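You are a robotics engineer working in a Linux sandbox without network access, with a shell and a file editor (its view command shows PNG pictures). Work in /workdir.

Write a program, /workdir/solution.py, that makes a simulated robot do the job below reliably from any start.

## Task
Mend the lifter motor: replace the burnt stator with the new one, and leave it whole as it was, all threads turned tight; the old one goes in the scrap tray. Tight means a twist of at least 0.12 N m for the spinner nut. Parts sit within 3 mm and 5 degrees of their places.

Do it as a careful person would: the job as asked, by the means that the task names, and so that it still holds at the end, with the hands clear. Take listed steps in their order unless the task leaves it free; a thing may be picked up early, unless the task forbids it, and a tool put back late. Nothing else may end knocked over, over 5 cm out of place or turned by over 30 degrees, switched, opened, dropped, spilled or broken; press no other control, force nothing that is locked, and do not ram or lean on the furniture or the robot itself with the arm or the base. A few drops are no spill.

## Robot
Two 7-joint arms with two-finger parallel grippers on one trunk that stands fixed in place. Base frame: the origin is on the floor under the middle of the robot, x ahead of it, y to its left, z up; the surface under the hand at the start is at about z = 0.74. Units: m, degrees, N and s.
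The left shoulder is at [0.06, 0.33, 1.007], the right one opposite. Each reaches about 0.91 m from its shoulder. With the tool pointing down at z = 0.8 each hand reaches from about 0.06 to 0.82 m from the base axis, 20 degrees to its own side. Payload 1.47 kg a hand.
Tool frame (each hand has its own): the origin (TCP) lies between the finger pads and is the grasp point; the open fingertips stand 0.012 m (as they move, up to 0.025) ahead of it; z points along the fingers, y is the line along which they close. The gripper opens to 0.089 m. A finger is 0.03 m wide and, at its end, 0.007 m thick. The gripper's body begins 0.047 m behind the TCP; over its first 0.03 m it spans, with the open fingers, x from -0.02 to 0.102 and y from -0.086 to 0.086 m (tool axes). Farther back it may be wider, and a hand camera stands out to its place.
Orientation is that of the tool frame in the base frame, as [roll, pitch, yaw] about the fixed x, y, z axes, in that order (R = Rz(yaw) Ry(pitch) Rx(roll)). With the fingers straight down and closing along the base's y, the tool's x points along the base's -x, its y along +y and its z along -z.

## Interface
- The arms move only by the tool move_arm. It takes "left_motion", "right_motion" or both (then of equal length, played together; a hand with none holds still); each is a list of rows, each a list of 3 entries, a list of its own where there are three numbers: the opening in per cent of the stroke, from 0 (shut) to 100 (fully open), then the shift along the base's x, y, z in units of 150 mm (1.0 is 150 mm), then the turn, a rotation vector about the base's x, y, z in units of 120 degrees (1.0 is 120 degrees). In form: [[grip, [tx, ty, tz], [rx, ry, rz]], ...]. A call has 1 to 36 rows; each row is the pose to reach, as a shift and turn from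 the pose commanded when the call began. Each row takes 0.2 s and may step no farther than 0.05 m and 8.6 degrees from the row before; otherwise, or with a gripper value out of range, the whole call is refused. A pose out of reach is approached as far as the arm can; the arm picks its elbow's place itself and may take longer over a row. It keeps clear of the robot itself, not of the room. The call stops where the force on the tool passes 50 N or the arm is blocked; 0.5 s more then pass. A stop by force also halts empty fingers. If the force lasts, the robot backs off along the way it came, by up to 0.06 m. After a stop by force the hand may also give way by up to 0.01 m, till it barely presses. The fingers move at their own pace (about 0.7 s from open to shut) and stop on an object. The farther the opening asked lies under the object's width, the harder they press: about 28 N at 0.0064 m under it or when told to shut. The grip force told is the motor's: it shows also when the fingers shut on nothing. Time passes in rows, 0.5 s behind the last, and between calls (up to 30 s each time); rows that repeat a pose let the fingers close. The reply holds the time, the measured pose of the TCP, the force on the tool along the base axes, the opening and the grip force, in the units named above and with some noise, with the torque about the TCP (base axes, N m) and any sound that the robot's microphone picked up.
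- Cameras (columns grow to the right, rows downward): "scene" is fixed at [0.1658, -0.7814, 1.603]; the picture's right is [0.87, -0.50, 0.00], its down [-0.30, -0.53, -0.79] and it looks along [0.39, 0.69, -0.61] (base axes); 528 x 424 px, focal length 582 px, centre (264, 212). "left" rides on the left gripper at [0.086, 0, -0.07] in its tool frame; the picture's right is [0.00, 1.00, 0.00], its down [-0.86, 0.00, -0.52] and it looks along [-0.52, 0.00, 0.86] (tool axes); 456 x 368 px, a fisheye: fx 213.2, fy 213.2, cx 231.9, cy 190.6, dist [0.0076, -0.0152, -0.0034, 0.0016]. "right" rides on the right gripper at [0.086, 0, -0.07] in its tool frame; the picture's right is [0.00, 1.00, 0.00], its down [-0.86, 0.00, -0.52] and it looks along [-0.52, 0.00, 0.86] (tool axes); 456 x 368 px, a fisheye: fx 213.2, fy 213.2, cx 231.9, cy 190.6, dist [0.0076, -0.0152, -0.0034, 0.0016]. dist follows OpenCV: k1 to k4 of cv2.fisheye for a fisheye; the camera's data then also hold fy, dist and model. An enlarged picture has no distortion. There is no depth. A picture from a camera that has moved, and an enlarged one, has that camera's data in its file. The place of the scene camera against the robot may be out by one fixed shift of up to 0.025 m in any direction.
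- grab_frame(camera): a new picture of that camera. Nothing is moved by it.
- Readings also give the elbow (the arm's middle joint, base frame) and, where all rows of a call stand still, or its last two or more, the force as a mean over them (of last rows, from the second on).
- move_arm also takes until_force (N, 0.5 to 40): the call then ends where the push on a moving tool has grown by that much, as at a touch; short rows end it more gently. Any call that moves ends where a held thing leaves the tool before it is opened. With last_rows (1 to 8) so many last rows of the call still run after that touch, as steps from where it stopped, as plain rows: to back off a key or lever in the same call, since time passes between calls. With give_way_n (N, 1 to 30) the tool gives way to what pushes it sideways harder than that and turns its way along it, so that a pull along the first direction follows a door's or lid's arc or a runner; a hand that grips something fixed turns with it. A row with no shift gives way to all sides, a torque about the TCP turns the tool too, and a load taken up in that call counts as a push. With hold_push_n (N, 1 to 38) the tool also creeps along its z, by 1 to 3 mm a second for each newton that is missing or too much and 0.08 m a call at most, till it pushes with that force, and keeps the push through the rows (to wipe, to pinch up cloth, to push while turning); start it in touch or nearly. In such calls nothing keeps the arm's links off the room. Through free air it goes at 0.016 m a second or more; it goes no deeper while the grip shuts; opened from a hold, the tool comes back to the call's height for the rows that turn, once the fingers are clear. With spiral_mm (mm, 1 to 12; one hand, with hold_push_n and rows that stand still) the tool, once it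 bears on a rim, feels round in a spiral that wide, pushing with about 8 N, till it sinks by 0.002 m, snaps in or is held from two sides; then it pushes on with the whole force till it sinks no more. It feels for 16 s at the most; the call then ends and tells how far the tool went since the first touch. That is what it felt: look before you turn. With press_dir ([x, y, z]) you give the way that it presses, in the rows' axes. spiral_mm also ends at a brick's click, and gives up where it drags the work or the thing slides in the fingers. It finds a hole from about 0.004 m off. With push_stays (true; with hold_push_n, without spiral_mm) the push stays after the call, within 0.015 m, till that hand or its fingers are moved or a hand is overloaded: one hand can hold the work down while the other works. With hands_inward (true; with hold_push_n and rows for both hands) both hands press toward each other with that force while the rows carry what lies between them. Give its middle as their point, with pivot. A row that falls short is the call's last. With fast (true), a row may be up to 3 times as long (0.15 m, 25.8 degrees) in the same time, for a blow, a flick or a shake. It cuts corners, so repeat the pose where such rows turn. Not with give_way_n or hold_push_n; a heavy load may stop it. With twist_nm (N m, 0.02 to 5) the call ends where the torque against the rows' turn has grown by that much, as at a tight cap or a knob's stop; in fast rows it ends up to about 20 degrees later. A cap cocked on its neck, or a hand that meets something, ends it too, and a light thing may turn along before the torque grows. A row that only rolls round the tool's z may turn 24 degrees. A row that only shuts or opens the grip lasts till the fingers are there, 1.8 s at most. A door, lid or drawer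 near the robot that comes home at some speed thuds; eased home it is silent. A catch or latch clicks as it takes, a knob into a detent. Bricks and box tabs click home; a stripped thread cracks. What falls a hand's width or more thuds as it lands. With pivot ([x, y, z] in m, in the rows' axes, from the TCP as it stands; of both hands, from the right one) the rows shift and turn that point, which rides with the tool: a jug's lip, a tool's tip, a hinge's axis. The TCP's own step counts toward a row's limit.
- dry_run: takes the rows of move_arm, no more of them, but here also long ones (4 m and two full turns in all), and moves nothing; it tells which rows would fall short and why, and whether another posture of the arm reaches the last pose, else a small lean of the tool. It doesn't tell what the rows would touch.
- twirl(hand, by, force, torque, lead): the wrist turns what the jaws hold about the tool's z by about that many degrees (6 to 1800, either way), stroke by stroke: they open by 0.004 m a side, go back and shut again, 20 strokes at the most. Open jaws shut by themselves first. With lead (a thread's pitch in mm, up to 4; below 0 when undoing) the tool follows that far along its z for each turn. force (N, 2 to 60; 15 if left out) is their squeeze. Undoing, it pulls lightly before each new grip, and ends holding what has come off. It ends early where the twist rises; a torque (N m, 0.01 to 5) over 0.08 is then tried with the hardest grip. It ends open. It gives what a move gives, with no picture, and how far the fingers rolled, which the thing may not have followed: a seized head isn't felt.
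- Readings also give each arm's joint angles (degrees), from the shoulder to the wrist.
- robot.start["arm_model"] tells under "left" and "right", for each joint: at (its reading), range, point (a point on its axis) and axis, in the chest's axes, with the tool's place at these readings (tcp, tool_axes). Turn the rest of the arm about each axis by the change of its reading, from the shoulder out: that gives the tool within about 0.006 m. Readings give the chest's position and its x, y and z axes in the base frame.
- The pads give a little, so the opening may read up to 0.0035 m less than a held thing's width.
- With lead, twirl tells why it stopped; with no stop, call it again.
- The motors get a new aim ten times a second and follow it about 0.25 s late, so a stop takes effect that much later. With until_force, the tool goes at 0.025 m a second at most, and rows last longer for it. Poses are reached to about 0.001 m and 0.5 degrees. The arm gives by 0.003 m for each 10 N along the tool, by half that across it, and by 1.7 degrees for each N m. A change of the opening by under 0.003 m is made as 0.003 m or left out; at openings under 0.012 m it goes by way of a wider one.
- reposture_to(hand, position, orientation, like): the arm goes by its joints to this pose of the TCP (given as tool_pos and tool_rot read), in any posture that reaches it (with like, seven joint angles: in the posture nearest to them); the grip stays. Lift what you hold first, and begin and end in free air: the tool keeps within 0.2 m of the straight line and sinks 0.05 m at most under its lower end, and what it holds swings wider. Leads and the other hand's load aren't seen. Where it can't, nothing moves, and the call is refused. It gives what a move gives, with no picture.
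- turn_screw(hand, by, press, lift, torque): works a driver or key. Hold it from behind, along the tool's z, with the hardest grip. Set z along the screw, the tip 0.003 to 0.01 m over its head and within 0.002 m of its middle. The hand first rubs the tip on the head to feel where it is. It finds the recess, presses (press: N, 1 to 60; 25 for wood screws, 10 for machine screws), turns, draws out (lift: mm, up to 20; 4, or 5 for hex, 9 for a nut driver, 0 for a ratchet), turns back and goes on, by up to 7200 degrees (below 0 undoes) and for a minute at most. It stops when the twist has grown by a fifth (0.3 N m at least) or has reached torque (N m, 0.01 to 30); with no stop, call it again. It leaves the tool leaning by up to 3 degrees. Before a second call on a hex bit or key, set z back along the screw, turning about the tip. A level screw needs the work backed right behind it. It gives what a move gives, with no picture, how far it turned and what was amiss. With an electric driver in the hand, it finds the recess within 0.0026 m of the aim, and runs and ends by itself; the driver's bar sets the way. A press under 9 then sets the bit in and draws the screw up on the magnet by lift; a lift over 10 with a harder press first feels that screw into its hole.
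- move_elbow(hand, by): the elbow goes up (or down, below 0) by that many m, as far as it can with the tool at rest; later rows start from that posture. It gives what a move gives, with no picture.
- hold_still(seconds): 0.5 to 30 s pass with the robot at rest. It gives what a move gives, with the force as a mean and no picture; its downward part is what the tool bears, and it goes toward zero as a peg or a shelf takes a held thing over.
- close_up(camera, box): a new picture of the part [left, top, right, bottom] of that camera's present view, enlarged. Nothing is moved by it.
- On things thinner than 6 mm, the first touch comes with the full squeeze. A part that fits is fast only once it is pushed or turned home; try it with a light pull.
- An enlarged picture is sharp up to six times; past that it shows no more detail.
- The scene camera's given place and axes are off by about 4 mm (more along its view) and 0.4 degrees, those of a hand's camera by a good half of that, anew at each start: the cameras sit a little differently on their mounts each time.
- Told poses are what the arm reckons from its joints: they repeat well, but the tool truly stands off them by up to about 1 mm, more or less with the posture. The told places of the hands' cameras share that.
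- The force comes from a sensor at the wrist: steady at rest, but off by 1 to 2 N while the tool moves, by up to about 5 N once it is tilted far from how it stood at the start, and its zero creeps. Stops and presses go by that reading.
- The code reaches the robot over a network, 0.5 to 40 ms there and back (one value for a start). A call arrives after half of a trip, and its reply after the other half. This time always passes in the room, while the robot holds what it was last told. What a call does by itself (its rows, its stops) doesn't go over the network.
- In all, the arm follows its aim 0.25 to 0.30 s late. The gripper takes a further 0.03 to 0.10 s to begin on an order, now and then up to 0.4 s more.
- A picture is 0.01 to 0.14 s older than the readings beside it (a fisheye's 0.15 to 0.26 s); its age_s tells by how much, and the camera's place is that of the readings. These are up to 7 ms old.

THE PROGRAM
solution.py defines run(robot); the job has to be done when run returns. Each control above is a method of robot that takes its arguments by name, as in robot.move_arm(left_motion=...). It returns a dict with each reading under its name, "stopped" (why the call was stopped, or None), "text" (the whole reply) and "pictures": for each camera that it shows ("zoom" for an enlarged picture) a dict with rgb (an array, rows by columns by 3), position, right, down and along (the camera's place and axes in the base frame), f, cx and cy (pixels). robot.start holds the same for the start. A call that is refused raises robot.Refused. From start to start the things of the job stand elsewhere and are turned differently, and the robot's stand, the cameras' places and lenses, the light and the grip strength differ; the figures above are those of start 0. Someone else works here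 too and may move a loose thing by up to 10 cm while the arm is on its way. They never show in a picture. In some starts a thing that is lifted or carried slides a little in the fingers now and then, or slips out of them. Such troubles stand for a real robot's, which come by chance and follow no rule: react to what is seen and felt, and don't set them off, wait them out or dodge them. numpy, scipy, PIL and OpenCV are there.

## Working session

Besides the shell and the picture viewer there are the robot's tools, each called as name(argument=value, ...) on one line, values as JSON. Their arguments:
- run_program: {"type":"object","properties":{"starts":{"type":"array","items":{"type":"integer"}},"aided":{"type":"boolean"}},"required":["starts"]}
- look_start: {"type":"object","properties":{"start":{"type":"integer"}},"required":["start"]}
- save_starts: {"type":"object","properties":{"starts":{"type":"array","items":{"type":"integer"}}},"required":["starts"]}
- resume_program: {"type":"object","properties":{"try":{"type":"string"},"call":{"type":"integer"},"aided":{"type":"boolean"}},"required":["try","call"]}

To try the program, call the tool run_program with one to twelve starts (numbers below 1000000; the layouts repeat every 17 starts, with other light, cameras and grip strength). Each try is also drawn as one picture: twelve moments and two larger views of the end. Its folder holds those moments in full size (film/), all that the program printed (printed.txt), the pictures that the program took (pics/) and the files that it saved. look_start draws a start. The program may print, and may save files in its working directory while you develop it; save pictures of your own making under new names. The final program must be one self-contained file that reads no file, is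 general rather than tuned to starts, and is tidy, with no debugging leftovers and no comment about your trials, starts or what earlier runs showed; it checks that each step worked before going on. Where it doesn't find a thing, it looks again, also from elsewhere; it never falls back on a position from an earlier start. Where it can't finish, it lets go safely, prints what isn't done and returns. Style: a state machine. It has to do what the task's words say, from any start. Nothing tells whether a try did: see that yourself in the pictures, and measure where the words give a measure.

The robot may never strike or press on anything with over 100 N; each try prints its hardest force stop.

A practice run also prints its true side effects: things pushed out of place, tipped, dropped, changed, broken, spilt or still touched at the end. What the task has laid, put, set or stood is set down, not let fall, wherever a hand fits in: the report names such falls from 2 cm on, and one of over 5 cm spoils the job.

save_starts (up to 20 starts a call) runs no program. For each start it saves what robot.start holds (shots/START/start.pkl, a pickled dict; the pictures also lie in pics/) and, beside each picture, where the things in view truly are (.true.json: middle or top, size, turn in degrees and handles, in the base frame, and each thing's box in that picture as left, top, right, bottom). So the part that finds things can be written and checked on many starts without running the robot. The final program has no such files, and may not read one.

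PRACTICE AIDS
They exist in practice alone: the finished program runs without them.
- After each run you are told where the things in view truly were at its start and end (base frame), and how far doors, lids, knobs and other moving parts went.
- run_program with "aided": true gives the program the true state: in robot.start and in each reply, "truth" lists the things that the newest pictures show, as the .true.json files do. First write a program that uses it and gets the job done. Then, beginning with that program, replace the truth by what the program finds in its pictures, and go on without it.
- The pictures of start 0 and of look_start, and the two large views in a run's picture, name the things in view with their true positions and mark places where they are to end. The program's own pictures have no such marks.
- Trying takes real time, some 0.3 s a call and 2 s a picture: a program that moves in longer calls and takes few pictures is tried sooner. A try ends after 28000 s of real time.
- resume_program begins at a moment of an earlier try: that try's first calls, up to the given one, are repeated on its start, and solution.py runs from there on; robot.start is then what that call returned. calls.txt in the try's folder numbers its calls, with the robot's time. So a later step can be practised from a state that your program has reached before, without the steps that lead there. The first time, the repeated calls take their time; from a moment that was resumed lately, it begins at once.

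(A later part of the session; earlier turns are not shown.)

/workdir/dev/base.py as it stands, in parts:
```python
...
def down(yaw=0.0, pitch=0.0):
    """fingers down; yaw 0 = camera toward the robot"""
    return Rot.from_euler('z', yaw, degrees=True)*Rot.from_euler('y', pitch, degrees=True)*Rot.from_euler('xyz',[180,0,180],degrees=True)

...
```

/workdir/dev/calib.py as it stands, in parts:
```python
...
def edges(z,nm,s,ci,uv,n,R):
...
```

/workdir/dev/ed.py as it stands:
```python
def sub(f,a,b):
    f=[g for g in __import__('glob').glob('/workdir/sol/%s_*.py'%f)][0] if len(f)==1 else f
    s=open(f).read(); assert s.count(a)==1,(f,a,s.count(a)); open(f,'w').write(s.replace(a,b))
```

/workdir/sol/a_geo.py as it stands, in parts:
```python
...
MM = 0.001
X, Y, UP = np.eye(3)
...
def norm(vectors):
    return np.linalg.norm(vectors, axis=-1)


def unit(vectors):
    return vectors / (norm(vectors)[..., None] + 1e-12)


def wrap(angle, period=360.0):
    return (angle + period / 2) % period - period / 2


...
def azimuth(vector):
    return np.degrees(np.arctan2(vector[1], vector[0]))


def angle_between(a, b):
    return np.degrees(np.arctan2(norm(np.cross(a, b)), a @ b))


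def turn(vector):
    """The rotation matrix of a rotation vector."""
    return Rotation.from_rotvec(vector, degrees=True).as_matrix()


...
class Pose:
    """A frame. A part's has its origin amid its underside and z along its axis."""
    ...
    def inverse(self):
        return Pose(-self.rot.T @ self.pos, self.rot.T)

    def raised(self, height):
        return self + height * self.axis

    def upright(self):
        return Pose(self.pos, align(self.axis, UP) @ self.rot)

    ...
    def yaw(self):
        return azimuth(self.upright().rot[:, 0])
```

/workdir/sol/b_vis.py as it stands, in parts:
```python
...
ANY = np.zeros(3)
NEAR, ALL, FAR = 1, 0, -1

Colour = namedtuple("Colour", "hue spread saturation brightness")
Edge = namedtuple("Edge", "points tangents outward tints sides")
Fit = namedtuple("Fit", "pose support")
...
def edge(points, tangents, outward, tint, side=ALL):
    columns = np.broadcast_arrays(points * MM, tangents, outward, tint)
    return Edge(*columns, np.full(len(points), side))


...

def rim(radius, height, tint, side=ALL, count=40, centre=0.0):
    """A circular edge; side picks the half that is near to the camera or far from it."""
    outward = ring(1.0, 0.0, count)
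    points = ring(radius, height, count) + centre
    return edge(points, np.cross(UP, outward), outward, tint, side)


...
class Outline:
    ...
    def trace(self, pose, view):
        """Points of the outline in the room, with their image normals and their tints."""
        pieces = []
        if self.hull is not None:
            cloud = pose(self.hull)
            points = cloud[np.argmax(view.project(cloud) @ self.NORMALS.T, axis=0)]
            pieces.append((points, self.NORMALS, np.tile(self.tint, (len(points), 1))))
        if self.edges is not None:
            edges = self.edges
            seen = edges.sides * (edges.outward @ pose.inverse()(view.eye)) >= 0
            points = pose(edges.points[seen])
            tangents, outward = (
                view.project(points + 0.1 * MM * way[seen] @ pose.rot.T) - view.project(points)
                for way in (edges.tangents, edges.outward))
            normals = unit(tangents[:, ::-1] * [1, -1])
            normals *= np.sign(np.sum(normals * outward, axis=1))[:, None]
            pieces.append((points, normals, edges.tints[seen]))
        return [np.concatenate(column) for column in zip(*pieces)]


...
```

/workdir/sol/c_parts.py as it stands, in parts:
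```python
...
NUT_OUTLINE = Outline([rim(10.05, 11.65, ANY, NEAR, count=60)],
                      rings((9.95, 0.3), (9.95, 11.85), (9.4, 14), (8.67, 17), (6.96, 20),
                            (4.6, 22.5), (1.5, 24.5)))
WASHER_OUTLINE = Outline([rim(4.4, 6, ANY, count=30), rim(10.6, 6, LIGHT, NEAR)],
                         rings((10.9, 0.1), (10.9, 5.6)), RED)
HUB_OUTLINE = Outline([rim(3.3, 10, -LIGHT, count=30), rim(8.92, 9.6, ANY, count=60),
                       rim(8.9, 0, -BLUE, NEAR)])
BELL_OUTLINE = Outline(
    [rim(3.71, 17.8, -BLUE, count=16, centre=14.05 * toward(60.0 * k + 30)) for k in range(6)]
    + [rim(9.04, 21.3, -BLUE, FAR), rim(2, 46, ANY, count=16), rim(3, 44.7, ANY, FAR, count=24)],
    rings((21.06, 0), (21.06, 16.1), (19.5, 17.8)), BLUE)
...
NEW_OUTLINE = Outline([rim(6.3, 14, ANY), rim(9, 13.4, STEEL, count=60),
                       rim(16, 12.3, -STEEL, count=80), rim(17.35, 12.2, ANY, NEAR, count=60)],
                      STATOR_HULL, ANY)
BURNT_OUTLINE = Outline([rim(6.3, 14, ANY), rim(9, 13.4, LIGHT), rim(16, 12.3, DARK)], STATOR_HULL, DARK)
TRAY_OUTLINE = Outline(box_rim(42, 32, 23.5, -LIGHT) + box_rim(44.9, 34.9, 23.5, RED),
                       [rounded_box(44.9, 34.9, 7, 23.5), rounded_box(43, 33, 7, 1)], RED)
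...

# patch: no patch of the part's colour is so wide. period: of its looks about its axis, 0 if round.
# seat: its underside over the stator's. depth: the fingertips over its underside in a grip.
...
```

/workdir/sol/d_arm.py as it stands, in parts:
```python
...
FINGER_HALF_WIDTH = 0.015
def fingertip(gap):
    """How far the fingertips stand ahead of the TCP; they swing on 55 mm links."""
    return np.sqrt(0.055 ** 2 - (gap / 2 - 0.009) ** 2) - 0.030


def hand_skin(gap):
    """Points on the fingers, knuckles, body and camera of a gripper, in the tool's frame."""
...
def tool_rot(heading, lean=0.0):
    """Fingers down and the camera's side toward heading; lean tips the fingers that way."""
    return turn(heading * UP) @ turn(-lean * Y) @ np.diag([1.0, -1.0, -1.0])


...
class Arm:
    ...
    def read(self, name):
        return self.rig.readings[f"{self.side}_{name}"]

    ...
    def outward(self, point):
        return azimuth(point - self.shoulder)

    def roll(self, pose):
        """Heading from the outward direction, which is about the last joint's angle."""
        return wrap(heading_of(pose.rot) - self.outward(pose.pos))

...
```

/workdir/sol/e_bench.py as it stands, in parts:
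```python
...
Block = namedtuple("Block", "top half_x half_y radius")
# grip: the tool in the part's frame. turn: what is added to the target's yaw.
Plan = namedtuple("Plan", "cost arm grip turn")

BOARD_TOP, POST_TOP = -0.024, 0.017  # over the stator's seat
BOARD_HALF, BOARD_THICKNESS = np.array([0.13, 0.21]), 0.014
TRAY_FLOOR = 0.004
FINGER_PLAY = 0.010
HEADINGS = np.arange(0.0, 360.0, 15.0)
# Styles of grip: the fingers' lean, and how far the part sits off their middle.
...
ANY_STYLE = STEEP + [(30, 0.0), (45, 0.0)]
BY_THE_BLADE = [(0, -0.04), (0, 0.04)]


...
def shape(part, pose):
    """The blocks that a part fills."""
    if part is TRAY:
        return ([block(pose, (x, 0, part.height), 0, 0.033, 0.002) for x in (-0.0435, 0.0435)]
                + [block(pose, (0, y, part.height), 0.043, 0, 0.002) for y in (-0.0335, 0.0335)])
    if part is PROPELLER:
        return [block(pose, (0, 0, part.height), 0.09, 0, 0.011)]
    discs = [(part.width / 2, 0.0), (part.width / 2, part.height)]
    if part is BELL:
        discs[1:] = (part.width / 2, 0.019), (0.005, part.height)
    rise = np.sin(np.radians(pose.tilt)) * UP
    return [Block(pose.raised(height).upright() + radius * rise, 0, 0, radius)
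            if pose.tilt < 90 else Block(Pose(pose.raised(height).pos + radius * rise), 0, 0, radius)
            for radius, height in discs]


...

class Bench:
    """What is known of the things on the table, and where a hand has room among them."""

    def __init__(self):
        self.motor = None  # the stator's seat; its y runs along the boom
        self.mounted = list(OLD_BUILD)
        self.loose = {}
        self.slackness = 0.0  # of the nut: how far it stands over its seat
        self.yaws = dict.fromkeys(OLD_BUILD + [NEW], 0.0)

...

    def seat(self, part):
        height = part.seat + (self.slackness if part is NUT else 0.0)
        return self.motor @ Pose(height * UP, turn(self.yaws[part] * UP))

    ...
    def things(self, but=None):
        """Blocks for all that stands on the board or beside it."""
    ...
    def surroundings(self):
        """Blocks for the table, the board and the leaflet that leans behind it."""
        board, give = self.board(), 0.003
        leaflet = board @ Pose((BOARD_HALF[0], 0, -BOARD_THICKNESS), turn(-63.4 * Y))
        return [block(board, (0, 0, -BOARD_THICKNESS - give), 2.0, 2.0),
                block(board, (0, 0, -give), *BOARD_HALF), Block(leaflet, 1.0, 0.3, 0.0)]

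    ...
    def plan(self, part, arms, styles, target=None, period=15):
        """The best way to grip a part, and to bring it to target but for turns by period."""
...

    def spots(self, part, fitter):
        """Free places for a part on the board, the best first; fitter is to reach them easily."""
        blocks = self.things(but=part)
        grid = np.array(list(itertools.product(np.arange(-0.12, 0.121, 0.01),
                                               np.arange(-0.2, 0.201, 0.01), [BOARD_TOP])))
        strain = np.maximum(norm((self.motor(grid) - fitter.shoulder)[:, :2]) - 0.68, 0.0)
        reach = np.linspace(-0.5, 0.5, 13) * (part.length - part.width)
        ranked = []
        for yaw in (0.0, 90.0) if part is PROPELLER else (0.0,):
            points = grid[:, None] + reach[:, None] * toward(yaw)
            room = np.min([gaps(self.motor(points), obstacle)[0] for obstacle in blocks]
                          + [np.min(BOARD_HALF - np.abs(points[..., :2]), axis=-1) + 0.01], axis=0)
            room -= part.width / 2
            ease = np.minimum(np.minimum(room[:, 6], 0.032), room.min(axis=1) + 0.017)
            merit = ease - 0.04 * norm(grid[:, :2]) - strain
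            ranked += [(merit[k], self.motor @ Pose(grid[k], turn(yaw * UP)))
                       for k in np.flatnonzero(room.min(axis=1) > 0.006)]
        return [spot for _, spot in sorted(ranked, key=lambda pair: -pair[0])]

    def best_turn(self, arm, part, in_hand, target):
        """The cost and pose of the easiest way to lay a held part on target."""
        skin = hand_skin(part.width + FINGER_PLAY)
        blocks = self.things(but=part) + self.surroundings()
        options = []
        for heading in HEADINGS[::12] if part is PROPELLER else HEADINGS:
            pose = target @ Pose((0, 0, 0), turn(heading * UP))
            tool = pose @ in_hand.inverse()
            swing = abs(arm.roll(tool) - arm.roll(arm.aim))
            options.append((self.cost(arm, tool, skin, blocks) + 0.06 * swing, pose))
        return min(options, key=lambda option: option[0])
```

View /workdir/m.png

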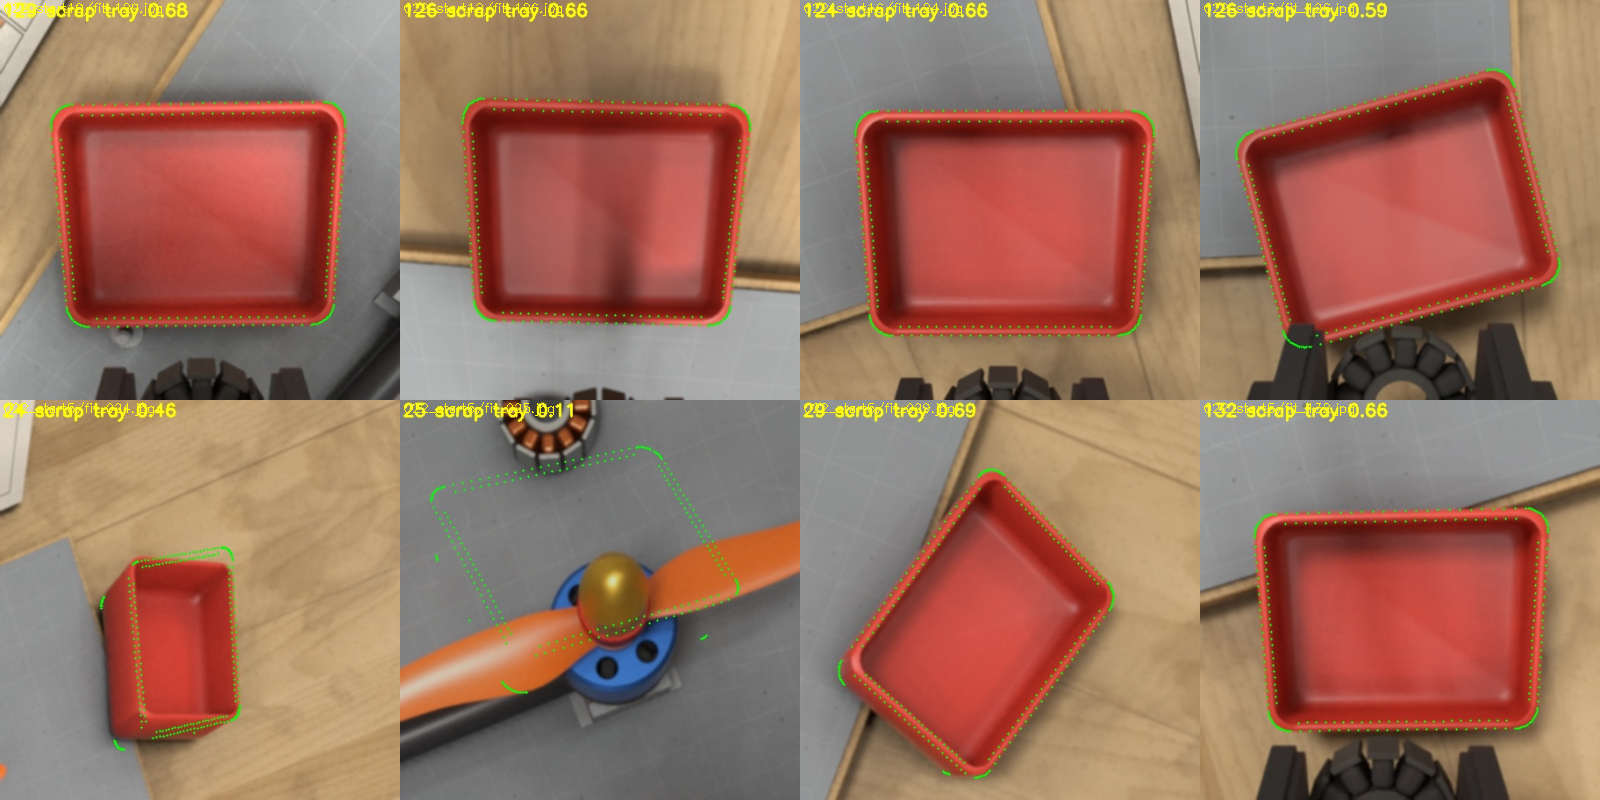

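```bash
cd /workdir && cp -r sol sol_022 && cat > /tmp/e.py <<'E'
exec(open('dev/ed.py').read())
# ---- vision: facing
sub('b','''NEAR, ALL, FAR = 1, 0, -1
''','''# Where an edge is seen from: how far out, and how far up, the face beside it looks.
ALL, NEAR, FAR, TOP, UNDER = (0, 0), (1, 0), (-1, 0), (0, 1), (0, -1)
''')
sub('b','"points tangents outward tints sides"','"points tangents outward tints facing"')
sub('b','''    columns = np.broadcast_arrays(points * MM, tangents, outward, tint)
    return Edge(*columns, np.full(len(points), side))
''','''    return Edge(*np.broadcast_arrays(points * MM, tangents, outward, tint, side[0] * outward + side[1] * UP))
''')
sub('b','''def rim(radius, height, tint, side=ALL, count=40, centre=0.0):
    """A circular edge; side picks the half that is near to the camera or far from it."""
''','''def rim(radius, height, tint, side=TOP, count=40, centre=0.0):
''')
sub('b','''            seen = edges.sides * (edges.outward @ pose.inverse()(view.eye)) >= 0
''','''            sight = unit(pose.inverse()(view.eye) - edges.points.mean(axis=0))
            seen = edges.facing @ sight >= 0.4 * np.abs(edges.facing[:, 2])
''')
# ---- parts
s=open('sol/c_parts.py').read()
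i=s.index('# patch: no patch')
s=s[:i]+'''NUT_PROFILE = MM * np.array([(9.9, 0), (9.9, 12), (7, 20), (2, 25)])
WASHER_PROFILE = MM * np.array([(11, 0), (11, 6)])
HUB_PROFILE = MM * np.array([(9, 0), (9, 10)])
BELL_PROFILE = MM * np.array([(21, 0), (21, 16), (19.5, 18), (9, 21.5), (3, 46)])
STATOR_PROFILE = MM * np.array([(9, 0), (17.3, 1.8), (17.3, 12.2), (9, 14)])


class Part:
    """A loose thing.

    patch: no patch of its colour is so wide. profile: radii and heights of the circles round it.
    seat: its underside over the stator's. depth: the fingertips over its underside in a grip.
    rests: the tilts at which it can lie. sway: from a tilt under this it falls upright.
    bevel: the radius of the bevel in its bore, which alone marks its underside.
    """

    def __init__(self, name, outline, colour, patch, profile, length=0.0, seat=None, depth=None,
                 rests=(0,), sway=45, bevel=None):
        self.name, self.outline, self.colour, self.patch = name, outline, colour, patch
        self.profile, self.seat, self.depth = np.array(profile), seat, depth
        self.rests, self.sway, self.bevel = rests, sway, bevel
        self.width, self.height = self.profile.max(axis=0) * [2, 1]
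        self.length = max(length, self.width)
        self.wall = self.profile[self.profile[:, 0] == self.width / 2, 1]

    def lowest(self, tilt):
        """The height of its lowest point over its origin."""
        return np.min(self.profile @ [-np.sin(np.radians(tilt)), np.cos(np.radians(tilt))])

    def stance(self, rot):
        """Its pose when it touches the plane z = 0, with its middle over the origin."""
        pose = Pose((0, 0, 0), rot).raised(-self.height / 2)
        return pose + (-pose.pos[2] - self.lowest(pose.tilt)) * UP

    def turned(self, pose, rot):
        """A pose, turned about the part's middle."""
        return Pose(pose.raised(self.height / 2).pos, rot @ pose.rot).raised(-self.height / 2)

    def flipped(self, pose):
        return self.turned(pose, turn(180 * pose.rot[:, 0]))


NUT = Part("spinner nut", NUT_OUTLINE, Colour(41, 9, 0.54, 999), 0.04, NUT_PROFILE,
           seat=0.0415, depth=0.003, rests=(0, 90), sway=26)
WASHER = Part("washer", WASHER_OUTLINE, Colour(3, 10, 0.22, 999), 0.035, WASHER_PROFILE,
              seat=0.035, depth=0.001, rests=(0, 90, 180))
PROPELLER = Part("propeller", HUB_OUTLINE, Colour(21, 7, 0.33, 999), 0.035, HUB_PROFILE, length=0.2,
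                 seat=0.025, depth=0.002)
BELL = Part("bell", BELL_OUTLINE, Colour(212, 18, 0.25, 999), 0.06, BELL_PROFILE,
            seat=0.003, depth=0.005, rests=(0, 90, 120), sway=41)
BURNT = Part("burnt stator", BURNT_OUTLINE, Colour(0, 180, 0.0, 70), 0.05, STATOR_PROFILE,
             seat=0.0, depth=0.003, rests=(0, 90))
NEW = Part("new stator", NEW_OUTLINE, Colour(16, 13, 0.38, 999), 0.014, STATOR_PROFILE,
           seat=0.0, depth=0.003, rests=(0, 90, 180), bevel=7.3)
TRAY = Part("scrap tray", TRAY_OUTLINE, Colour(3, 10, 0.35, 999), 0.11, [(0.035, 0.024)], length=0.09)
OLD_BUILD = [BURNT, BELL, PROPELLER, WASHER, NUT]
NEW_BUILD = [NEW, BELL, PROPELLER, WASHER, NUT]
'''
open('sol/c_parts.py','w').write(s)
# ---- bench
sub('e','''# grip: the tool in the part's frame. turn: what is added to the target's yaw.
Plan = namedtuple("Plan", "cost arm grip turn")
''','''# grip: the tool in the part's frame. turn: what is added to the target's yaw.
# stance: how the part is to touch the board when it is laid down.
Plan = namedtuple("Plan", "cost arm grip turn stance", defaults=[0.0, Pose((0, 0, 0))])
''')
sub('e','''TRAY_FLOOR = 0.004
''','''TRAY_FLOOR = 0.004
FALLEN = 45
''')
sub('e','''BY_THE_BLADE = [(0, -0.04), (0, 0.04)]
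''','''LEANS = np.arange(-30.0, 61.0, 10.0)
''')
sub('e','''    discs = [(part.width / 2, 0.0), (part.width / 2, part.height)]
    if part is BELL:
        discs[1:] = (part.width / 2, 0.019), (0.005, part.height)
    rise = np.sin(np.radians(pose.tilt)) * UP
    return [Block(pose.raised(height).upright() + radius * rise, 0, 0, radius)
            if pose.tilt < 90 else Block(Pose(pose.raised(height).pos + radius * rise), 0, 0, radius)
            for radius, height in discs]
''','''    rise = np.sin(np.radians(pose.tilt)) * UP
    return [Block(Pose(pose.raised(height).pos + radius * rise), 0, 0, radius)
            for radius, height in part.profile]
''')
sub('e','''class Bench:
''','''def clasp(part, rot, leans):
    """A grip on a fallen part that leaves the fingers off the floor at each of these leans.

    rot: the part's axes in the tool's frame. Tells the tool in the part's frame, and the share
    of the part's wall that lies between the pads.
    """
    tip = fingertip(part.width)
    middles = MM * np.array(list(itertools.product(range(-15, 16), [0], range(-12, 2)))) + tip * UP
    origins = middles - part.wall.mean() * rot[:, 2]
    wall = origins[:, None] + np.linspace(*part.wall, 12)[:, None] * rot[:, 2]
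    cover = np.mean((np.abs(wall[..., 0]) < FINGER_HALF_WIDTH - MM) & (wall[..., 2] < tip - 2 * MM), axis=1)
    for lean in leans:
        up = tool_rot(0, lean)[2]
        floor = origins @ up + part.lowest(angle_between(rot[:, 2], up))
        cover *= tip * up[2] - FINGER_HALF_WIDTH * abs(up[0]) > floor + MM
    best = np.argmax(cover - 10 * norm(middles - (tip - 0.008) * UP))
    return Pose(origins[best], rot).inverse(), cover[best]


class Bench:
''')
sub('e','''    def seat(self, part):
''','''    def floor(self, point):
        """The height of the board or the table at a point."""
        board = self.board()
        return board.pos[2] - BOARD_THICKNESS * np.any(np.abs(board.inverse()(point)[:2]) > BOARD_HALF)

    def seat(self, part):
''')
sub('e','''    def spots(self, part, fitter):
''','''    def righting(self, part, arms):
        """The best way to grip a fallen part: to stand it up, else on its side, else elsewhere."""
        pose, skin = self.loose[part], hand_skin(part.width + FINGER_PLAY)
        blocks = self.things(but=part) + self.surroundings()
        headings = HEADINGS if pose.tilt > 160 else azimuth(pose.axis) + np.array([0, 180])
        best = Plan(np.inf, None, None)
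        for heading, first, last in itertools.product(headings, LEANS[::-1], LEANS):
            held = tool_rot(heading, first).T @ pose.rot
            stance = part.stance(tool_rot(heading, last) @ held)
            ranks = (stance.tilt < part.sway, abs(stance.tilt - 90) < 11, first == last)
            unrest = 1000 * ranks.index(True) + 2 * (stance.tilt % 90) * ranks[0] if any(ranks) else np.inf
            if unrest < best.cost:
                grip, cover = clasp(part, held, (first, last))
                for arm in arms if cover > 0.5 else []:
                    cost = unrest + 50 * (1 - cover) + self.cost(arm, pose @ grip, skin, blocks)
                    best = min(best, Plan(cost, arm, grip, 0.0, stance), key=lambda plan: plan.cost)
        return best if best.arm else None

    def spots(self, part, fitter):
''')
sub('e','''    def best_turn(self, arm, part, in_hand, target):
        """The cost and pose of the easiest way to lay a held part on target."""
''','''    def best_turn(self, hold, spot):
        """The cost and pose of the easiest way to lay a held part on a spot."""
        arm, part, in_hand, stance = hold
''')
sub('e','''            pose = target @ Pose((0, 0, 0), turn(heading * UP))
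            tool = pose @ in_hand.inverse()
            swing = abs(arm.roll(tool) - arm.roll(arm.aim))
            options''','''            pose = spot @ Pose((0, 0, 0), turn(heading * UP)) @ stance
            tool = pose @ in_hand.inverse()
            swing = abs(arm.roll(tool) - arm.roll(arm.aim))
            if 80 < stance.tilt < 160:  # it is best taken again with its top away from the arm
                swing = 5 * abs(wrap(azimuth(pose.axis) - arm.outward(pose.pos)))
            options''')
E
python /tmp/e.py; grep -n "period\|\.hold\b\|Hold(" sol/*.py | cut -c1-150
```

```text
sol/a_geo.py:34:def wrap(angle, period=360.0):
sol/a_geo.py:35:    return (angle + period / 2) % period - period / 2
sol/b_vis.py:219:def bearing(view, colour, centre, radii, period):
sol/b_vis.py:223:    cover = view.shows(colour, rays).reshape(-1, period).mean(axis=0)
sol/b_vis.py:224:    offsets = wrap(angles[:period] - angles[:period, None], period)
sol/b_vis.py:226:    weights = cover * (np.abs(offsets[peak]) < period / 12 + 5)
sol/e_bench.py:157:    def plan(self, part, arms, styles, target=None, period=15):
sol/e_bench.py:158:        """The best way to grip a part, and to bring it to target but for turns by period."""
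sol/e_bench.py:168:            costs = np.add.outer(first, last) + 0.02 * np.abs(turns) + np.where(turns % period, np.inf, 0)
sol/f_work.py:27:        self.hold = None
sol/f_work.py:194:        arm, part, pose = self.hold
sol/f_work.py:206:        self.hold = Hold(arm, part, view.tool.inverse() @ fit.pose)
sol/f_work.py:240:        return Hold(arm, part, arm.aim.inverse() @ pose)
sol/f_work.py:252:        self.hold = hold
sol/f_work.py:268:        arm, part, _ = self.hold
sol/f_work.py:270:            self.hold = None
sol/f_work.py:275:        return target @ self.hold.pose.inverse()
sol/f_work.py:279:        arm, tool = self.hold.arm, self.tool_for(target)
sol/f_work.py:285:        arm, part, pose = self.hold
sol/f_work.py:288:        self.hold = None
sol/f_work.py:293:        arm, part, _ = self.hold
sol/f_work.py:306:        arm, part, pose = self.hold
sol/g_job.py:75:            if self.hold:
sol/g_job.py:79:                if not (self.hold and self.hold.arm is arm) and arm.opening < arm.gap - 3 * MM:
sol/g_job.py:84:            if self.hold:
sol/g_job.py:117:                self.lift(Hold(arm, nut, plan.grip.inverse()))
sol/g_job.py:165:        cost, target = bench.best_turn(*self.hold, floor)
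sol/g_job.py:178:        period = {NUT: 15, NEW: 30}.get(part, 360)
sol/g_job.py:179:        plan = bench.plan(part, self.arms, CENTRED if part is NUT else ANY_STYLE, bench.seat(part), period)
sol/g_job.py:197:        arm, part, _ = self.hold
sol/g_job.py:231:        arm = self.hold.arm
```

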